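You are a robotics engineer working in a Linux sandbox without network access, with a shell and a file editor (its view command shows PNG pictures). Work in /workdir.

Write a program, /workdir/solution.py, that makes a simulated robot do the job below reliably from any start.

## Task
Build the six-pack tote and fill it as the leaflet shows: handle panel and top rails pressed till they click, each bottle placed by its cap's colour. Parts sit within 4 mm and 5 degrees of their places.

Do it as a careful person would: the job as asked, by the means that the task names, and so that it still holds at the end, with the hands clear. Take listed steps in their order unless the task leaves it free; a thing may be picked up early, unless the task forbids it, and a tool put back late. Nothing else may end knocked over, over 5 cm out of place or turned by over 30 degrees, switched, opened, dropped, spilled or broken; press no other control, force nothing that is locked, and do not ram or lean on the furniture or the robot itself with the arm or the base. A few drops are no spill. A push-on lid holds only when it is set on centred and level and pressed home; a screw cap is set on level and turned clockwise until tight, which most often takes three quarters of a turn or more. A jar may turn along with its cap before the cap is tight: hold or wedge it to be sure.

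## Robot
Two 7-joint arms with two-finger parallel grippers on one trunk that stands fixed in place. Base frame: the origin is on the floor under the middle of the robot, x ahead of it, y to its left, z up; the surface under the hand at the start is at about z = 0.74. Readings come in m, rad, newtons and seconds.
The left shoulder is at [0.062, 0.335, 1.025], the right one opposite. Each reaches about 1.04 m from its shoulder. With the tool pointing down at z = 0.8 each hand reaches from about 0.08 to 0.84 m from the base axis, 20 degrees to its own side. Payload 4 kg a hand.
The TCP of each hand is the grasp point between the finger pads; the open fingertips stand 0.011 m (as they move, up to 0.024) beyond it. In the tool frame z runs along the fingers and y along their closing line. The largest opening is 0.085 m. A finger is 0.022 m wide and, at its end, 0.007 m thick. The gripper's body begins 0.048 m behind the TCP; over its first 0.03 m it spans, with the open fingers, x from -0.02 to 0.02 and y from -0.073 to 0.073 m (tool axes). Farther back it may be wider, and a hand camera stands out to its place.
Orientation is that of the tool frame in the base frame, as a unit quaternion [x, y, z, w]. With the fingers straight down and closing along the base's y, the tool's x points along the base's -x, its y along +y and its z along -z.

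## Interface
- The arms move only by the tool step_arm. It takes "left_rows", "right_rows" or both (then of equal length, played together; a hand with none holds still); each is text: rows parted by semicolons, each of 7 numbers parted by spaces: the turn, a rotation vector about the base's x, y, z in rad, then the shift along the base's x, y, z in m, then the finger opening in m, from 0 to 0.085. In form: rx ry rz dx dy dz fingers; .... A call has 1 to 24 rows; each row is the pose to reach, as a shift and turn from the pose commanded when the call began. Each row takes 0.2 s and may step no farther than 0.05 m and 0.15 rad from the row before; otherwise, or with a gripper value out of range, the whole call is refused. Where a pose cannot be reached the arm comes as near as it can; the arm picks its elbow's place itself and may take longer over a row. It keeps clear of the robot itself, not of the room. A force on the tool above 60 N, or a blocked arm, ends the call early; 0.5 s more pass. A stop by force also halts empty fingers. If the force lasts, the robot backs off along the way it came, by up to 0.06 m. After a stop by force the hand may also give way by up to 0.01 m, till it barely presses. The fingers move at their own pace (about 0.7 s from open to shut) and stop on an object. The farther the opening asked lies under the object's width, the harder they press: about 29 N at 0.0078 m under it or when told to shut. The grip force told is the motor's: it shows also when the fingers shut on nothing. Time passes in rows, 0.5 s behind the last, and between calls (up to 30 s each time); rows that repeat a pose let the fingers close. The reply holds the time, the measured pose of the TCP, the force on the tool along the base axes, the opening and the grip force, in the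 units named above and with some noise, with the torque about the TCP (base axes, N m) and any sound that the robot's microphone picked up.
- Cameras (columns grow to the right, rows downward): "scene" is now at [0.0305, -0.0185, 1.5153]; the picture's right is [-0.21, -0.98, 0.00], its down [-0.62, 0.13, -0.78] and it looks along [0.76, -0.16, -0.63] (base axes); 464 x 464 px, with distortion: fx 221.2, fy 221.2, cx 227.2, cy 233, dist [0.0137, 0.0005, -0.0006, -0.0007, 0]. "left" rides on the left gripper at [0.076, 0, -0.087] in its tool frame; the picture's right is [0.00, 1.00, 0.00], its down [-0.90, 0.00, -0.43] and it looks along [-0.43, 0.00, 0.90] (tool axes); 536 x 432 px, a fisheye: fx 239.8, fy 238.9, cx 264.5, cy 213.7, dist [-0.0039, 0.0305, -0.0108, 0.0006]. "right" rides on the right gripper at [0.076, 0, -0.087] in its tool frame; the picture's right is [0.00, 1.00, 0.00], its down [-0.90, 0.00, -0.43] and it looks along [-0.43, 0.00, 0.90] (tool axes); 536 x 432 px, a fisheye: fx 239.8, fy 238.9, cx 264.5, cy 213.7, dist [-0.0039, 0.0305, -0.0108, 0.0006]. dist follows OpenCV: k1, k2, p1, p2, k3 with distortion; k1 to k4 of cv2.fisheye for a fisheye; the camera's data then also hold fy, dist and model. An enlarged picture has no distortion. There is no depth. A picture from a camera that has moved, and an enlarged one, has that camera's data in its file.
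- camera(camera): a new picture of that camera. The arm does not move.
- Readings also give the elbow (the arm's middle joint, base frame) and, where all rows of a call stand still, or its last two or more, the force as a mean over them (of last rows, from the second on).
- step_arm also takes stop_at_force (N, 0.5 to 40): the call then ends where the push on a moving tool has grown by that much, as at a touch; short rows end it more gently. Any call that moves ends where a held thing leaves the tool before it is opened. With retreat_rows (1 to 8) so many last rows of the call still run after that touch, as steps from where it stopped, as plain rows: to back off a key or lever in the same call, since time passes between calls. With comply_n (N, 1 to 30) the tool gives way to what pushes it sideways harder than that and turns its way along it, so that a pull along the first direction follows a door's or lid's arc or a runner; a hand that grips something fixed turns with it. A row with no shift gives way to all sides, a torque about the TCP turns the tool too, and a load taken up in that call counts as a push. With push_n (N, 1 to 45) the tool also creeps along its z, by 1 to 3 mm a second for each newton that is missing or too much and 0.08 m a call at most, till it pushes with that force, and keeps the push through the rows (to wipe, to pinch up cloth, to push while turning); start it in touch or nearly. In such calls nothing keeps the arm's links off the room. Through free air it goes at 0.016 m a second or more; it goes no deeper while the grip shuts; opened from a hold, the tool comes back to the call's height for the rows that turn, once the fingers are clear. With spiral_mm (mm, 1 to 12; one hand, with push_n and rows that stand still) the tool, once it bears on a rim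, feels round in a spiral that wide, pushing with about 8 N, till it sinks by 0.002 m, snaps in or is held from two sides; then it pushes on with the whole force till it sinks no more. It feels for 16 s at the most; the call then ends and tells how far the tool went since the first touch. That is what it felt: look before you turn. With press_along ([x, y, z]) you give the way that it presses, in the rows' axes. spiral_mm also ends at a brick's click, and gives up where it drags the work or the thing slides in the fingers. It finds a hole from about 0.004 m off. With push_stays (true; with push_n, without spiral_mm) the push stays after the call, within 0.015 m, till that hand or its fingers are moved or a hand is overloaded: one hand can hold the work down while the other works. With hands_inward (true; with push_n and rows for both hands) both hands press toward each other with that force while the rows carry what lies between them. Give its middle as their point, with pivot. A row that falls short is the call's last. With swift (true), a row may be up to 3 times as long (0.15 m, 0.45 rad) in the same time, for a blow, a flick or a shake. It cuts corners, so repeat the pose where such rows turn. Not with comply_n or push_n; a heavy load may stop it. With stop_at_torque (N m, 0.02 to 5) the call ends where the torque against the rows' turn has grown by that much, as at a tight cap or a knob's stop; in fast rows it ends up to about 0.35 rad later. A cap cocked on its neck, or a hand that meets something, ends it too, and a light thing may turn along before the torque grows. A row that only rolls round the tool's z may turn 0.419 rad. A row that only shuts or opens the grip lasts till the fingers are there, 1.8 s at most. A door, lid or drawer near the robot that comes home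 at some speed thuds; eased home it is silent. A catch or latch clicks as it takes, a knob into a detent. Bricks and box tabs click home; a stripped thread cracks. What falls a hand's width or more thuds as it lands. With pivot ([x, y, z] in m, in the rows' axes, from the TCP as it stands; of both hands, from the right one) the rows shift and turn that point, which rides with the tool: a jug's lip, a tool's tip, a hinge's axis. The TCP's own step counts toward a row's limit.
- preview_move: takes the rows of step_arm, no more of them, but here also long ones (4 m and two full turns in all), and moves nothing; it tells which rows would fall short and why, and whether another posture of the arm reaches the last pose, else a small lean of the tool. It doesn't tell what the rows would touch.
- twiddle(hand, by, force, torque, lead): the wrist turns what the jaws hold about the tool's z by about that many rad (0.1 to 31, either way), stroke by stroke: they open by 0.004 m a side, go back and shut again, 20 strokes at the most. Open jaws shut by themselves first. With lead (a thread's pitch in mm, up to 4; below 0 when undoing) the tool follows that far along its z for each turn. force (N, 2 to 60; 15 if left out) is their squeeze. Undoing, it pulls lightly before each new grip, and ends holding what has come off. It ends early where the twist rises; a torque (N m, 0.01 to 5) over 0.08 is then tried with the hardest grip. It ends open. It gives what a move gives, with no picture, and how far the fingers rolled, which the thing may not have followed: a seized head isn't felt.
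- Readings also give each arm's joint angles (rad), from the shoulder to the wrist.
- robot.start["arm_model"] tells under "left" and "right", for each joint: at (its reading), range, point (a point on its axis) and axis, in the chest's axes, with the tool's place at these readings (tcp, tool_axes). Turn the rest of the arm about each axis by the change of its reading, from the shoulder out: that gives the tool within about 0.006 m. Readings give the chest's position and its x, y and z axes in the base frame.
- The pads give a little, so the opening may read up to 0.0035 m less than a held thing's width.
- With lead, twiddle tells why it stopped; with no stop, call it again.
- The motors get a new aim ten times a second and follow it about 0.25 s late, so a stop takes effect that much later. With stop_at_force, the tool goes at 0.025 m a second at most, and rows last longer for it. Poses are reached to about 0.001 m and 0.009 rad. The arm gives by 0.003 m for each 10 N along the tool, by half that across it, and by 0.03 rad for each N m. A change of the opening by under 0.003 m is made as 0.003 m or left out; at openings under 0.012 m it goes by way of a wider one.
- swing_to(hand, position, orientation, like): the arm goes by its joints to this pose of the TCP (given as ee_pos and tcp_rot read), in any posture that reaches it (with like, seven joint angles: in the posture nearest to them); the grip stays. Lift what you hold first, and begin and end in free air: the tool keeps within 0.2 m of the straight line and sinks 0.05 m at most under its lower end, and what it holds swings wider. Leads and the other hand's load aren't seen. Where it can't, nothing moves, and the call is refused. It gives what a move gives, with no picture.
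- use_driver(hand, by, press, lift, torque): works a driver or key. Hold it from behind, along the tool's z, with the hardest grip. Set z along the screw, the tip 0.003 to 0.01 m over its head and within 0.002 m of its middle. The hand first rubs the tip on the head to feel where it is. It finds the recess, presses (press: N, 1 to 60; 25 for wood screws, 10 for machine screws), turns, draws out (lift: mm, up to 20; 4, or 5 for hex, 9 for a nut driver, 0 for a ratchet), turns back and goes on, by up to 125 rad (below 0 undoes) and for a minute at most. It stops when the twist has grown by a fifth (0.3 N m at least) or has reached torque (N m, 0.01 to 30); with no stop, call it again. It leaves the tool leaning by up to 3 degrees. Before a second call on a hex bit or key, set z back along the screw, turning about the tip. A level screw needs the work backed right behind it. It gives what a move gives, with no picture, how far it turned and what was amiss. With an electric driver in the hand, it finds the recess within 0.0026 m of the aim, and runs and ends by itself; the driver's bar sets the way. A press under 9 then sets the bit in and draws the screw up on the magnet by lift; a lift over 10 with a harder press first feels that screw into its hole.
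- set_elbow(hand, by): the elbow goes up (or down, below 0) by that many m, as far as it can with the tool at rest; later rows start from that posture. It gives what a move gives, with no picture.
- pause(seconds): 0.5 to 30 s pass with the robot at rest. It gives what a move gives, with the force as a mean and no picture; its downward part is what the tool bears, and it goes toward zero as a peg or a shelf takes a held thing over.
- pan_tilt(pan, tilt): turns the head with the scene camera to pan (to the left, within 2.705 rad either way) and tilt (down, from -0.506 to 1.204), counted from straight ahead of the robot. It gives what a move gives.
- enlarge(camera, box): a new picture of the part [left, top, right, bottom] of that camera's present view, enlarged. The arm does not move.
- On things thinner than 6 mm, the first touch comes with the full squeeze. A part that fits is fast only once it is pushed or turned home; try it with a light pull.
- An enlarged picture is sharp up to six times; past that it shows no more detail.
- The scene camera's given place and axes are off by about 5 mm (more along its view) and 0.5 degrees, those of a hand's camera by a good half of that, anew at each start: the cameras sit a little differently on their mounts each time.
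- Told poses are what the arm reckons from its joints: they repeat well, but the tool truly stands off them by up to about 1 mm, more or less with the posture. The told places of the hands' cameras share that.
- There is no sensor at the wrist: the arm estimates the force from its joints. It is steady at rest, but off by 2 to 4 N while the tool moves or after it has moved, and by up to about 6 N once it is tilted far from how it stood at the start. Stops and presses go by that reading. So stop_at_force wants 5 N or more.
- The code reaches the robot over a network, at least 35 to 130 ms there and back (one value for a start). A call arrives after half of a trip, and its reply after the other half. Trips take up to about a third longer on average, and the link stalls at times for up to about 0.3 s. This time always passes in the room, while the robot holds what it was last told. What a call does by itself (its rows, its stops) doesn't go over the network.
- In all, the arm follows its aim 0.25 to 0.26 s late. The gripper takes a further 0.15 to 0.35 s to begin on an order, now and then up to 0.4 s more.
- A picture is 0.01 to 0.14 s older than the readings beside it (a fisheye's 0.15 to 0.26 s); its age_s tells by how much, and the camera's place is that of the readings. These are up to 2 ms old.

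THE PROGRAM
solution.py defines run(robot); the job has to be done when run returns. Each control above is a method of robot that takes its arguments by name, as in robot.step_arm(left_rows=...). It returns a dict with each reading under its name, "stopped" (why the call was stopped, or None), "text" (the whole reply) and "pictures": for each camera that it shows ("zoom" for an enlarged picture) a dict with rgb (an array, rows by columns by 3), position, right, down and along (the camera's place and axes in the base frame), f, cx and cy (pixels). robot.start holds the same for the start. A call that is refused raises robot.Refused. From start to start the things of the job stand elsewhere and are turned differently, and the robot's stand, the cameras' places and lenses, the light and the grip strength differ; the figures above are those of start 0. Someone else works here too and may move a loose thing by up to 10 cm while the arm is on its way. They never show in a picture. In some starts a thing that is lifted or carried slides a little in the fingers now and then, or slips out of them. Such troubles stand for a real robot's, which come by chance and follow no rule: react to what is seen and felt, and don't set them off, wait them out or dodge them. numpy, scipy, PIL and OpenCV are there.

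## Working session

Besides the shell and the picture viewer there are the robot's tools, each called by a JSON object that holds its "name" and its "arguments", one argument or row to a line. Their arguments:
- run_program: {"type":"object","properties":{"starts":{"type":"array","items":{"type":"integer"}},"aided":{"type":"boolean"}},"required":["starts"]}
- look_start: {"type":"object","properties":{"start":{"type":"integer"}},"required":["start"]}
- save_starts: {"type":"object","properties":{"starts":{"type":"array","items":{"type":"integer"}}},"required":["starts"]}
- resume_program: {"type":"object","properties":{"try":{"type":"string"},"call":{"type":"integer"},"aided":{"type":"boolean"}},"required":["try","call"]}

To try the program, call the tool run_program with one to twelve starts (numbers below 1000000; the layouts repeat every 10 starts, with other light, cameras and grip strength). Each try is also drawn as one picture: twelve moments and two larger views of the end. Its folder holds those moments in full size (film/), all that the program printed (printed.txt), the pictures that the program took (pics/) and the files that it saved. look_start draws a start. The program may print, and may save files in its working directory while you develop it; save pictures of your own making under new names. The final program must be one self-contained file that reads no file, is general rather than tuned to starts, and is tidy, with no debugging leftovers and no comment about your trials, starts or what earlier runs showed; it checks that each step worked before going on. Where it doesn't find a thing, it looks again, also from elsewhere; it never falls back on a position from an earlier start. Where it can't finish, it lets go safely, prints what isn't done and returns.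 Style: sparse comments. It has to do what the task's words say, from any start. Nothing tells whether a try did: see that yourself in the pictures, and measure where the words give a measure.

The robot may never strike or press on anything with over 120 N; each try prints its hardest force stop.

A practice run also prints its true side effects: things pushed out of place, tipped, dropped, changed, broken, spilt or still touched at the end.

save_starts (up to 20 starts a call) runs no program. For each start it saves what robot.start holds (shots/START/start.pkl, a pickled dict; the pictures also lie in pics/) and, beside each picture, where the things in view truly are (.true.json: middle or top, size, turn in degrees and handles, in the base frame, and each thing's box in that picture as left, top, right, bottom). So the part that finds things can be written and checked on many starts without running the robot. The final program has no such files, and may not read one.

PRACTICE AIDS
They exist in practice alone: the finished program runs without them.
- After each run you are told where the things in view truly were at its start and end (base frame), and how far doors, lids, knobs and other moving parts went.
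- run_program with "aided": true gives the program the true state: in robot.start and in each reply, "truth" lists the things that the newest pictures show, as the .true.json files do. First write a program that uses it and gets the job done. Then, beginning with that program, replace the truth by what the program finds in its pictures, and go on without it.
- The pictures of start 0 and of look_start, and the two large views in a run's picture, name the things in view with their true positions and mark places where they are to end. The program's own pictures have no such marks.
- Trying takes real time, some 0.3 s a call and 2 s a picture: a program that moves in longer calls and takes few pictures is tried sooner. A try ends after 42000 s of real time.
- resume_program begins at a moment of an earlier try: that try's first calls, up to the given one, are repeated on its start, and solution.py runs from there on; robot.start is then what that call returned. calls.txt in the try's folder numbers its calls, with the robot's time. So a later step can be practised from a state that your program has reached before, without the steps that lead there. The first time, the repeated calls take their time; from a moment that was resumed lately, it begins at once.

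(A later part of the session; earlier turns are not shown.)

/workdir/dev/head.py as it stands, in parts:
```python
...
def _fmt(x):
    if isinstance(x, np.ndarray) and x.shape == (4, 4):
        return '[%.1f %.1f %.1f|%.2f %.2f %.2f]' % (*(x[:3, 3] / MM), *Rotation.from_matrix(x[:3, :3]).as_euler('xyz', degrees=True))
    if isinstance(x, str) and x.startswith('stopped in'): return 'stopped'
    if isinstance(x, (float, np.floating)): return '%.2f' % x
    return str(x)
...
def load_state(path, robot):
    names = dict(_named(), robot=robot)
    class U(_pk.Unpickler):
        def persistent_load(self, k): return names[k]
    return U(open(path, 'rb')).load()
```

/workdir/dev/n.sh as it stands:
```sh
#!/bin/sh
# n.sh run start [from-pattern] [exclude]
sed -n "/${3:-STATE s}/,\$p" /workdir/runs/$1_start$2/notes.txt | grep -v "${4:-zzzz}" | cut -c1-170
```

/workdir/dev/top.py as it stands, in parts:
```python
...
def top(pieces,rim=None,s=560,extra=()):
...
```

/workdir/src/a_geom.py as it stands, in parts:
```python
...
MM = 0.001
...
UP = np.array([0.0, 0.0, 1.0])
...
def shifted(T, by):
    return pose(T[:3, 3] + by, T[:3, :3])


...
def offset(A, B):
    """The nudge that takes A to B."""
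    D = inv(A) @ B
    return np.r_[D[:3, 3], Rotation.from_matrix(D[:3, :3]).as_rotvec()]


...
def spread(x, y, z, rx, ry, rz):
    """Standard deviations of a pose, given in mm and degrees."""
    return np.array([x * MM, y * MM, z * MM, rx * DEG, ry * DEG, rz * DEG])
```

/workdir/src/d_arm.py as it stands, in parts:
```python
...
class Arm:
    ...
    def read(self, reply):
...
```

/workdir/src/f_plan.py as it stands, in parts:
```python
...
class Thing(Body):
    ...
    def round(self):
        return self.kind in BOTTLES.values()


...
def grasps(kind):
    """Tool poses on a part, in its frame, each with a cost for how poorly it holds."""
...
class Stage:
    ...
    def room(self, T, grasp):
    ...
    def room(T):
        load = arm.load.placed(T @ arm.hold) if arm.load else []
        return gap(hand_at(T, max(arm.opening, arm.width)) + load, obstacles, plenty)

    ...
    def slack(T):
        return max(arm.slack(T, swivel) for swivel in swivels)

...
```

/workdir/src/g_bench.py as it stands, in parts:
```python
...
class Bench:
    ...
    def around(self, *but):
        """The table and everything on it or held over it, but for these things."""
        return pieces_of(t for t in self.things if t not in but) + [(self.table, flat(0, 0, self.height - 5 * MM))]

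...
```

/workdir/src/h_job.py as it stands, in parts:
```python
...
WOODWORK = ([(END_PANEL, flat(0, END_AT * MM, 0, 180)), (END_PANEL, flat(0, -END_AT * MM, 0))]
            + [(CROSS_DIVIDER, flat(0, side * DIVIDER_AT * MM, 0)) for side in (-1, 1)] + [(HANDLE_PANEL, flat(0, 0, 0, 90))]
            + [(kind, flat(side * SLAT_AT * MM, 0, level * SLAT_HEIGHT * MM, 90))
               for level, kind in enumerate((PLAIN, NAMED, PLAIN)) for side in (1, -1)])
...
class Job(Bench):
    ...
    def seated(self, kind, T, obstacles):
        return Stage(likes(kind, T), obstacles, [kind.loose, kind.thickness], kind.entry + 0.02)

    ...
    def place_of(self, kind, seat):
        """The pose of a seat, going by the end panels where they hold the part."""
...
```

```bash
cd /workdir; cat > /tmp/d.py <<'E'
exec(open('/workdir/dev/top.py').read())
for s in (1,7):
    j=load_state(f'runs/017_start{s}/state_7.pkl',None); kind,seat=WOODWORK[7]
    G=j.place_of(kind,seat); print(_fmt(G),_fmt(j.floor.T),offset(j.floor.T@seat,G)/spread(1,1,1,1,1,1))
    last=j.seated(kind,G,j.around()); a=j.arms['right']
    rows=[]
    for g,c in grasps(kind):
        for T,_ in last.poses:
            sl=min(a.slack(T@g),a.slack(shifted(T@g,last.rise*UP)))
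            if sl>-0.02 and abs(g[0,3])<.03: rows.append((round(last.room(T,g)/MM,1),round(sl/MM),round(c,2),_fmt(T@g)))
    for r in sorted(rows,reverse=True)[:4]: print(r)
    for r in sorted([r for r in rows if r[1]>0],reverse=True)[:4]: print(r)
E
python3 /tmp/d.py 2>&1 | tail -50; dev/n.sh 017 1 "STATE 5" "STOP\|  end" | head -48 | cut -c1-150
```

```text
[695.2 -143.8 787.4|0.00 0.00 95.85] [625.6 -151.4 755.5|0.06 0.03 5.89] [ 0.47  1.02 -0.   -0.03  0.06 -0.04]
(np.float64(0.9), 48, np.float64(0.55), '[695.2 -143.8 826.9|180.00 -40.00 95.85]')
(np.float64(0.9), 48, np.float64(0.55), '[695.2 -143.8 826.9|180.00 -40.00 95.85]')
(np.float64(0.9), 47, np.float64(0.82), '[695.2 -143.8 830.9|180.00 -40.00 95.85]')
(np.float64(0.9), 47, np.float64(0.82), '[695.2 -143.8 830.9|180.00 -40.00 95.85]')
(np.float64(0.9), 48, np.float64(0.55), '[695.2 -143.8 826.9|180.00 -40.00 95.85]')
(np.float64(0.9), 48, np.float64(0.55), '[695.2 -143.8 826.9|180.00 -40.00 95.85]')
(np.float64(0.9), 47, np.float64(0.82), '[695.2 -143.8 830.9|180.00 -40.00 95.85]')
(np.float64(0.9), 47, np.float64(0.82), '[695.2 -143.8 830.9|180.00 -40.00 95.85]')
[693.2 -144.5 787.7|0.00 0.00 84.37] [623.6 -138.2 755.7|-0.06 -0.04 -5.42] [ 0.29  1.07  0.    0.04 -0.06 -0.21]
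(np.float64(1.1), -10, np.float64(0.85), '[694.8 -128.5 835.7|-180.00 -14.00 -95.63]')
(np.float64(1.1), -10, np.float64(0.85), '[694.8 -128.5 835.7|-180.00 -14.00 -95.63]')
(np.float64(1.0), 35, np.float64(0.34), '[694.8 -128.5 826.9|180.00 -7.00 84.37]')
(np.float64(1.0), 35, np.float64(0.34), '[694.8 -128.5 826.9|180.00 -7.00 84.37]')
(np.float64(1.0), 35, np.float64(0.34), '[694.8 -128.5 826.9|180.00 -7.00 84.37]')
(np.float64(1.0), 35, np.float64(0.34), '[694.8 -128.5 826.9|180.00 -7.00 84.37]')
(np.float64(1.0), 34, np.float64(0.56), '[694.8 -128.5 830.9|180.00 -7.00 84.37]')
(np.float64(1.0), 34, np.float64(0.56), '[694.8 -128.5 830.9|180.00 -7.00 84.37]')
 345  520 STATE 5
 345  520 PLAN plain slat right 1.52 [623.6 -354.6 784.2|180.00 -6.95 20.09] [696.3 -143.4 793.8|180.00 -7.00 95.93]
 352  530 approach plain slat 0.94 1.00 [ 1.66  0.42 -0.83  0.78  0.02  0.07]
 355  535 took 5.90 28.00 [ 0.11 -0.02  0.44  0.04 -0.11 -0.23]
 359  544 watch 22.71 [665.1 76.1 928.4|180.00 -65.00 -80.00]
 364  550 sight 0.90 1392 0.87 145 [-1.04 -0.27  0.14  0.01  0.05 -0.03] [-0.67  0.08  1.07  0.34  0.01  0.42]
 365  554 arrive 0.41 [-0.33  0.21  0.42 -0.03  0.16  0.13]
 366  555 arrive 0.27 [-0.07 -0.02  0.21 -0.03  0.16  0.13]
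 369  555 sight 0.91 1717 0.92 174 [-0.25  0.37  0.12 -0.02  0.03  0.09] [-0.53 -0.25 -0.21  0.53 -0.36 -0.04]
 370  558 arrive 0.55 [ 0.22 -0.32 -0.27  0.15 -0.35 -0.13]
 371  559 arrive 0.68 [ 0.52  0.43  0.22 -0.17 -0.17 -0.11]
 372  561 arrive 0.14 [-0.06  0.1  -0.36  0.18 -0.02  0.02]
 374  569 thread None [-1.22  0.67 -4.28 -0.01 -0.01  0.01]
 377  569 sight 0.92 1373 0.94 133 [-0.06  0.13  0.17 -0.01  0.01 -0.11] [ 0.21 -0.04  0.01  0.25  0.16  0.13]
 379  576 down None [ 0.05  0.66 -0.61  0.12  0.22  0.14] [4.2 0.1 3.5]
 382  576 sight 0.92 1241 0.96 47 [-0.28 -0.67  0.2   0.02  0.03  0.08] [-0.   -0.03 -0.42 -0.01  0.01 -0.  ]
 382  576 seat 1.42 -0.71
 387  580 sight 0.92 1440 0.92 74 [ 0.07  0.17 -0.02 -0.01  0.01 -0.08] [-0.   -0.47 -0.08  0.05  0.02  0.08]
 387  580 PLACED plain slat [-0.82 -0.16 -1.45  0.09  0.34  0.06]
 387  580 STATE 6
 387  580 PLAN plain slat right 1.00 [633.6 -387.3 782.3|179.96 0.02 20.15] [553.7 -157.9 793.0|180.00 0.00 95.68]
 394  594 approach plain slat 0.93 1.00 [-0.57  0.43 -0.07  0.74  0.02  0.06]
 397  599 took 5.90 28.80 [-0.52 -0.27 -0.32 -0.01 -0.14 -0.07]
 402  610 watch 27.92 [441.5 -94.4 902.9|180.00 -65.00 0.00]
 407  620 sight 0.87 1101 0.97 220 [ 0.47 -0.36  0.11  0.02  0.04 -0.04] [ 0.73  0.24  2.18  1.01 -0.04  0.75]
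 408  623 arrive 0.98 [-0.1  -0.24  0.96  0.01  0.08  0.39]
 409  625 arrive 0.66 [ 0.62 -0.07 -0.37 -0.09 -0.   -0.09]
 410  627 arrive 0.48 [-0.31 -0.28 -0.43 -0.09 -0.   -0.09]
 411  628 arrive 0.58 [-0.55  0.05  0.18 -0.09 -0.   -0.09]
 414  628 sight 0.88 1280 0.97 248 [-0.01  0.06  0.12  0.01  0.03 -0.01] [ 0.21  0.07 -0.95  0.38  0.17 -0.44]
 415  631 arrive 0.97 [ 0.96  0.27  0.44  0.17 -0.07  0.26]
 416  632 arrive 1.16 [-0.32  0.7   0.2   0.17 -0.07  0.26]
 417  634 arrive 1.02 [ 0.15 -0.47 -0.33  0.16 -0.08 -0.31]
 418  636 arrive 0.95 [-0.38  0.43  0.19 -0.24  0.03 -0.3 ]
 420  643 thread None [-0.99  0.47 -3.9   0.05 -0.31  0.05]
 423  643 sight 0.86 1056 0.97 213 [-1.07  0.79  0.24 -0.03 -0.   -0.1 ] [-0.61 -0.14 -0.77  0.04  0.28 -0.21]
 425  650 down None [ 0.21  1.46 -1.02  0.15  0.38 -0.12] [ 2.9  1.1 -1.7]
 428  650 sight 0.90 827 0.92 84 [ 0.25 -0.78  0.08 -0.    0.01 -0.04] [-0.    0.09  0.41 -0.02 -0.52  0.11]
 428  650 seat 1.66 -0.62
 433  655 sight 0.88 947 0.96 151 [ 0.71 -0.13 -0.12  0.01  0.01  0.19] [ 0.   -0.26  0.91  0.81  0.01  0.16]
 433  655 PLACED plain slat [-1.09 -0.67  0.23  0.94  0.04  0.1 ]
 433  655 STATE 7
 433  655 AGAIN no name slat can be brought to its place
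 433  655 AGAIN no name slat can be brought to its place
 433  655 AGAIN no name slat can be brought to its place
 433  655 AGAIN no name slat can be brought to its place
 433  655 AGAIN no name slat can be brought to its place
 433  655 AGAIN no name slat can be brought to its place
```

```bash
cd /workdir; ls; wc -l src/*.py dev/*.py; cat src/a_geom.py src/b_shapes.py
```

```text
dev
pics
runs
shots
solution.py
src
start0
    99 src/a_geom.py
   240 src/b_shapes.py
   313 src/c_vision.py
   140 src/d_arm.py
    62 src/e_eyes.py
   175 src/f_plan.py
   201 src/g_bench.py
   441 src/h_job.py
    43 dev/base0.py
    32 dev/ex1.py
    51 dev/ex2.py
    85 dev/ex3.py
    28 dev/ex4.py
    23 dev/ex5.py
    20 dev/ex6.py
     4 dev/ex7.py
     8 dev/f.py
    54 dev/head.py
    25 dev/kin0.py
    12 dev/m1.py
    23 dev/meas.py
    15 dev/mont.py
    32 dev/off.py
     9 dev/q.py
    34 dev/rep.py
    25 dev/t1.py
    14 dev/t2.py
    47 dev/top.py
  2255 total
"""Builds the six-pack tote shown on the leaflet and fills it with the six bottles."""
import math
from collections import namedtuple
from functools import cache, cached_property
from heapq import heappop, heappush
from itertools import count, product

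import cv2
import numpy as np
from numpy.linalg import inv
from scipy.optimize import least_squares
from scipy.spatial import ConvexHull
from scipy.spatial.transform import Rotation

MM = 0.001
DEG = np.pi / 180
UP = np.array([0.0, 0.0, 1.0])
HANDS = ("left", "right")


class Trouble(Exception):
    """A step did not work out."""


# ---------------------------------------------------------------- poses

def pose(p=(0, 0, 0), R=None):
    T = np.eye(4)
    T[:3, 3] = p
    if R is not None:
        T[:3, :3] = R
    return T


def about(axis, angle):
    c, s = math.cos(angle), math.sin(angle)
    return np.array((((1, 0, 0), (0, c, -s), (0, s, c)), ((c, 0, s), (0, 1, 0), (-s, 0, c)), ((c, -s, 0), (s, c, 0), (0, 0, 1)))[axis])


def turn(axis, degrees):
    return about("xyz".index(axis), degrees * DEG)


def flat(x, y, z, yaw=0.0):
    return pose((x, y, z), turn("z", yaw))


def apply(T, points):
    return np.asarray(points) @ T[:3, :3].T + T[:3, 3]


def shifted(T, by):
    return pose(T[:3, 3] + by, T[:3, :3])


def nudged(T, d):
    """T shifted by d[:3] and turned by d[3:] about its origin, in its own axes."""
    return T @ pose(d[:3], Rotation.from_rotvec(d[3:]).as_matrix())


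def offset(A, B):
    """The nudge that takes A to B."""
    D = inv(A) @ B
    return np.r_[D[:3, 3], Rotation.from_matrix(D[:3, :3]).as_rotvec()]


def apart(A, B):
    """Distance in mm and angle in degrees between two poses."""
    d = offset(A, B)
    return np.linalg.norm(d[:3]) / MM, np.linalg.norm(d[3:]) / DEG


def between(A, B, s):
    rot = Rotation.from_matrix(B[:3, :3] @ A[:3, :3].T).as_rotvec()
    return pose(A[:3, 3] + s * (B[:3, 3] - A[:3, 3]), Rotation.from_rotvec(s * rot).as_matrix() @ A[:3, :3])


def yaw_of(T):
    return np.arctan2(T[1, 0], T[0, 0]) / DEG


def wrap(degrees, period=360):
    return (degrees + period / 2) % period - period / 2


def unit(v):
    return v / (np.linalg.norm(v, axis=-1, keepdims=True) + 1e-12)


def pointing(heading, lean, roll=0.0):
    """Tool axes with the fingers leaning from straight down toward heading, camera on top."""
    return turn("z", heading) @ turn("y", -lean) @ np.diag([1.0, -1.0, -1.0]) @ turn("z", roll)


def spread(x, y, z, rx, ry, rz):
    """Standard deviations of a pose, given in mm and degrees."""
    return np.array([x * MM, y * MM, z * MM, rx * DEG, ry * DEG, rz * DEG])


# ---------------------------------------------------------------- shapes (drawn in mm)

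class Shape:
    """Convex solids for hiding and bumping, and the edges that a camera sees."""

    def __init__(self, colour=None):
        self.colour = colour
        self.solids, self.corners, self.edges = [], [], []
        self.profile = None

    def solid(self, points):
        points = np.array(points, float) * MM
        planes = ConvexHull(points).equations
        self.solids.append(planes[np.unique(planes.round(5), axis=0, return_index=True)[1]])
        self.corners.append(points)
        return self

    def block(self, xs, ys, zs):
        return self.solid([(x, y, z) for x in xs for y in ys for z in zs])

    def slab(self, outline, half):
        return self.solid([(x, y, z) for x, z in outline for y in (-half, half)])

    def edge(self, a, b, normal, other):
        self.edges.append([np.array(a) * MM, np.array(b) * MM, normal, other])

    def prism(self, outline, ends, axis, faces=(True, True), sides=True):
        """Edges of an anticlockwise outline drawn out along y (axis 1) or z (axis 2)."""
        def lift(p, w):
            return np.insert(np.array(p, float), axis, w)

        outline = np.array(outline, float)
        steps = np.roll(outline, -1, 0) - outline
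        normals = unit(np.c_[steps[:, 1], -steps[:, 0]])
        for i, (a, step, n) in enumerate(zip(outline, steps, normals)):
            for w, sign, wanted in zip(ends, (-1, 1), faces):
                if wanted and np.linalg.norm(step) > 3:
                    self.edge(lift(a, w), lift(a + step, w), lift(n, 0), lift((0, 0), sign))
            if sides and n @ normals[i - 1] < 0.8:
                self.edge(lift(a, ends[0]), lift(a, ends[1]), lift(n, 0), lift(normals[i - 1], 0))
        return self

    def slot(self, x, y, half_x, half_y, z):
        return self.prism(rectangle(half_x, half_y, x, y)[::-1], (z, z), 2, (False, True), False)

    @cached_property
    def hull(self):
        return np.vstack(self.corners)

    @cached_property
    def ball(self):
        middle = (self.hull.min(0) + self.hull.max(0)) / 2
        return middle, np.linalg.norm(self.hull - middle, axis=1).max()

    def holds(self, points):
        return np.any([(points @ planes[:, :3].T + planes[:, 3] < 0).all(1) for planes in self.solids], 0)

    @cached_property
    def wires(self):
        """Points along the edges of the solids."""
        points = []
        for corners, planes in zip(self.corners, self.solids):
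            on = (np.abs(corners @ planes[:, :3].T + planes[:, 3]) < 1e-5).astype(int)
            for i, j in zip(*np.nonzero(np.triu(on @ on.T >= 2, 1))):
                count = int(np.linalg.norm(corners[i] - corners[j]) / (12 * MM)) + 2
                points.append(np.linspace(corners[i], corners[j], count))
        return np.unique(np.vstack(points).round(5), axis=0)


def rectangle(half_x, half_y, x=0, y=0):
    return [(x - half_x, y - half_y), (x + half_x, y - half_y), (x + half_x, y + half_y), (x - half_x, y + half_y)]


def mirrored(right_half):
    return list(right_half) + [(-x, z) for x, z in reversed(right_half)]


TONGUE, WALL, SLAT_HEIGHT, RAIL_HEIGHT, FLOOR_HEIGHT = 11.5, 98, 32, 12, 16
END_AT, DIVIDER_AT, SLAT_AT, TENON_AT = 108, 35, 71, 36
BOTTLE_HEIGHT = 226


def floor_shape():
    s = Shape("wood").block((-84, 84), (-124, 124), (-FLOOR_HEIGHT, 0))
    s.prism(rectangle(84, 124), (-FLOOR_HEIGHT, 0), 2).slot(0, 0, 4.5, 22.7, 0)
    for side in (-1, 1):
        s.slot(0, side * END_AT, 60.8, 6.5, 0).slot(0, side * DIVIDER_AT, 50.7, 3.5, 0)
    return s


def end_shape():
    s = Shape("wood").block((-82, 82), (-6, 6), (0, WALL)).block((-60, 60), (-6, 6), (-TONGUE, 0))
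    section = [(-82, -6), (82, -6), (82, 6)]
    for x, half in ((SLAT_AT, 3.5), (0, 4.5), (-SLAT_AT, 3.5)):
        section += [(x + half, 6), (x + half, 0), (x - half, 0), (x - half, 6)]
    s.prism(section + [(-82, 6)], (0, WALL), 2, (False, True))
    for x, side in ((-71, -1), (71, 1)):
        s.edge((x - 11, -6, 0), (x + 11, -6, 0), (0, -1, 0), (0, 0, -1))
        s.block((side * TENON_AT - 10, side * TENON_AT + 10), (-6, 0), (WALL, WALL + 9))
        s.prism(rectangle(10, 3, side * TENON_AT, -3), (WALL, WALL + 9), 2, (False, True))
    return s.prism(rectangle(60, 6), (1.5 - TONGUE, 0), 2, (True, False))


def divider_shape():
    s = Shape("wood").block((-67.5, 67.5), (-3, 3), (0, 35)).block((-50, 50), (-3, 3), (-TONGUE, 0))
    for side in (-1, 1):
        s.slab([(side * x, z) for x, z in ((4.5, 35), (67.5, 35), (67.5, 66), (63.5, 70), (7.5, 70), (4.5, 66))], 3)
    half = [(50, 1.2 - TONGUE), (50, 0), (67.5, 0), (67.5, 66), (63.5, 70), (7.5, 70), (4.5, 66), (4.5, 35)]
    return s.prism(mirrored(half), (-3, 3), 1)


def handle_shape():
    s = Shape("green").block((-22, 22), (-4, 4), (-TONGUE, 0)).block((-107.5, 107.5), (-4, 4), (35.5, 95))
    s.block((-31.5, 31.5), (-4, 4), (0, 36)).slab(mirrored([(90, 95), (62.5, 158)]), 4)
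    s.slab(mirrored([(59.5, 184), (58, 195), (48, 205)]), 4)
    for side in (-1, 1):
        s.block((side * 38.5, side * 107.5), (-4, 4), (0, 36))
        s.slab([(side * x, z) for x, z in ((43, 158), (62, 158), (59.5, 184), (43, 184))], 4)
    half = [(22, 0.7 - TONGUE), (22, 0), (28.5, 0), (31.5, 4), (31.5, 35.5), (38.5, 35.5), (38.5, 4), (41.5, 0),
            (107.5, 0), (107.5, 95), (90, 95), (62, 159), (58, 195), (48, 205)]
    s.prism(mirrored(half), (-4, 4), 1)
    for z, facing in ((158, 1), (184, -1)):
        for y in (-4, 4):
            s.edge((-30, y, z), (30, y, z), (0, 0, facing), (0, np.sign(y), 0))
    return s


def bar_shape(colour, half_x, half_y, height):
    s = Shape(colour).block((-half_x, half_x), (-half_y, half_y), (0, height))
    return s.prism(rectangle(half_x, half_y), (0, height), 2)


def rail_shape():
    s = bar_shape("green", 82, 10, RAIL_HEIGHT)
    for side in (-1, 1):
        s.slot(side * TENON_AT, 0, 10.6, 3.6, RAIL_HEIGHT)
    return s


def round_shape(colour, profile):
    s = Shape(colour)
    s.profile = np.array(profile) * MM
    for ends in zip(profile[:-1], profile[1:]):
        s.solid([(r * np.cos(a), r * np.sin(a), z) for r, z in ends for a in np.arange(12) * np.pi / 6])
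    return s


@cache
def bottle_pieces(colour):
    """Foot, label, shoulder, neck label, neck and cap."""
    bands = [(None, [(30.3, 0), (30.3, 28)]), (colour, [(30.3, 28), (30.3, 102)]),
             ("glass", [(30.3, 102), (28.7, 122), (22, 143), (15, 170)]), (colour, [(15, 170), (13.3, 194)]),
             ("glass", [(13.3, 194), (12.6, 217)]), (colour, [(15.5, 217), (13.5, BOTTLE_HEIGHT)])]
    return [(round_shape(*band), np.eye(4)) for band in bands]


FLOOR, END, DIVIDER, HANDLE = floor_shape(), end_shape(), divider_shape(), handle_shape()
PLAIN_SLAT, NAME_SLAT = bar_shape("wood", 107.5, 3, SLAT_HEIGHT), bar_shape("green", 107.5, 3, SLAT_HEIGHT)
RAIL = rail_shape()
LEANING = pose(R=turn("y", 31) @ turn("z", 90))
LEAFLET = [(bar_shape("paper", 210, 2, 297), LEANING)]
LEAFLET_FOOT = [(bar_shape("paper", 210, 2, 50), LEANING), (Shape("table").block((-35, 0), (-210, 210), (-1, 0)), np.eye(4))]
PANEL_RACK, SLAT_RACK = bar_shape("rack", 80, 95, 18), bar_shape("rack", 60, 100, 16)


@cache
def gripper_shape(opening):
    """The hand in its tool frame at this opening in mm."""
    half = opening / 2
    tip = np.sqrt(57.5 ** 2 - (half - 5.5) ** 2) - 33
    elbow, elbow_z = 61.5 + 0.63 * half - 0.0075 * half ** 2, -66 - 0.4 * half
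    s = Shape()
    for side in (-1, 1):
        def piece(x, outline):
            s.solid([(sx * x, side * y, z) for y, z in outline for sx in (-1, 1)])

        piece(11, rectangle(3.5, 19, half + 3.5, tip - 19))
        piece(8, rectangle(6.3, 17, half + 6.3, tip - 23))
        piece(14, [(half + 2, tip - 38), (half + 13, tip - 38), (half + 31, tip - 44), (half + 34, tip - 50),
                   (half + 2, tip - 53)])
        piece(19, [(half + 2, tip - 41), (half + 14, tip - 41), (20, -80), (7, -80)])
        piece(16, [(half + 22, tip - 50), (half + 34, tip - 46), (elbow, elbow_z + 5), (elbow, elbow_z - 4),
                   (elbow - 10, elbow_z - 6)])
        piece(12, [(elbow - 20, elbow_z + 12), (elbow - 8, elbow_z - 6), (35, -90), (25, -75)])
    s.solid([(x, side * y, z) for x in (-20, 20) for side in (-1, 1) for y, z in ((20, -48), (42, -78), (38, -100))])
    ring = np.arange(10) * np.pi / 5
    s.solid([(r * np.cos(a), r * np.sin(a), z) for r, z in ((39, -98), (42, -200), (48, -310)) for a in ring])
    return s.block((-56, -30), (-17, 17), (-122, -82)).block((36, 87), (-46, 46), (-177, -130))


CAMERA = Shape().slab([(66, -94), (90, -82), (103, -105), (78, -118), (38, -128)], 17)


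def hand_at(T, width):
    return [(gripper_shape(int(round(width / MM))), T), (CAMERA, T)]


def cast(eye, points, pieces, grow=0.0):
    """For rays from the eye through the points: at what share of the way each first meets a piece, and which."""
    first, which = np.full(len(points), np.inf), np.full(len(points), -1)
    for i, (shape, T) in enumerate(pieces):
        back = inv(T)
        start = apply(back, eye)
        rays = apply(back, points) - start
        middle, radius = shape.ball
        if not (np.linalg.norm(np.cross(unit(rays), middle - start), axis=1) < radius + grow).any():
            continue
        for planes in shape.solids:
            rate = rays @ planes[:, :3].T
            rate[np.abs(rate) < 1e-12] = 1e-12
            reach = (grow - planes[:, :3] @ start - planes[:, 3]) / rate
            enter = np.where(rate < 0, reach, 0).max(1)
            hit = (enter < np.where(rate > 0, reach, np.inf).min(1)) & (enter < first) & (enter > 0)
            first[hit], which[hit] = enter[hit], i
    return first, which


def hidden(eye, points, pieces, grow):
    return cast(eye, points, pieces, grow)[0] < 1


def gap(moving, standing, most=0.03):
    """About how far two sets of pieces stay apart, up to most."""
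    def box(piece):
        corners = apply(piece[1], piece[0].hull)
        return corners.min(0), corners.max(0)

    least, boxes = most, [box(piece) for piece in standing]
    for a in moving:
        low, high = box(a)
        for b, (other_low, other_high) in zip(standing, boxes):
            if (low < other_high + least).all() and (other_low < high + least).all():
                for (wired, A), (solid, B) in ((a, b), (b, a)):
                    points = apply(inv(B) @ A, wired.wires)
                    points = points[((points > solid.hull.min(0) - least) & (points < solid.hull.max(0) + least)).all(1)]
                    for planes in solid.solids if len(points) else ():
                        least = min(least, (points @ planes[:, :3].T + planes[:, 3]).max(1).min())
    return least
```

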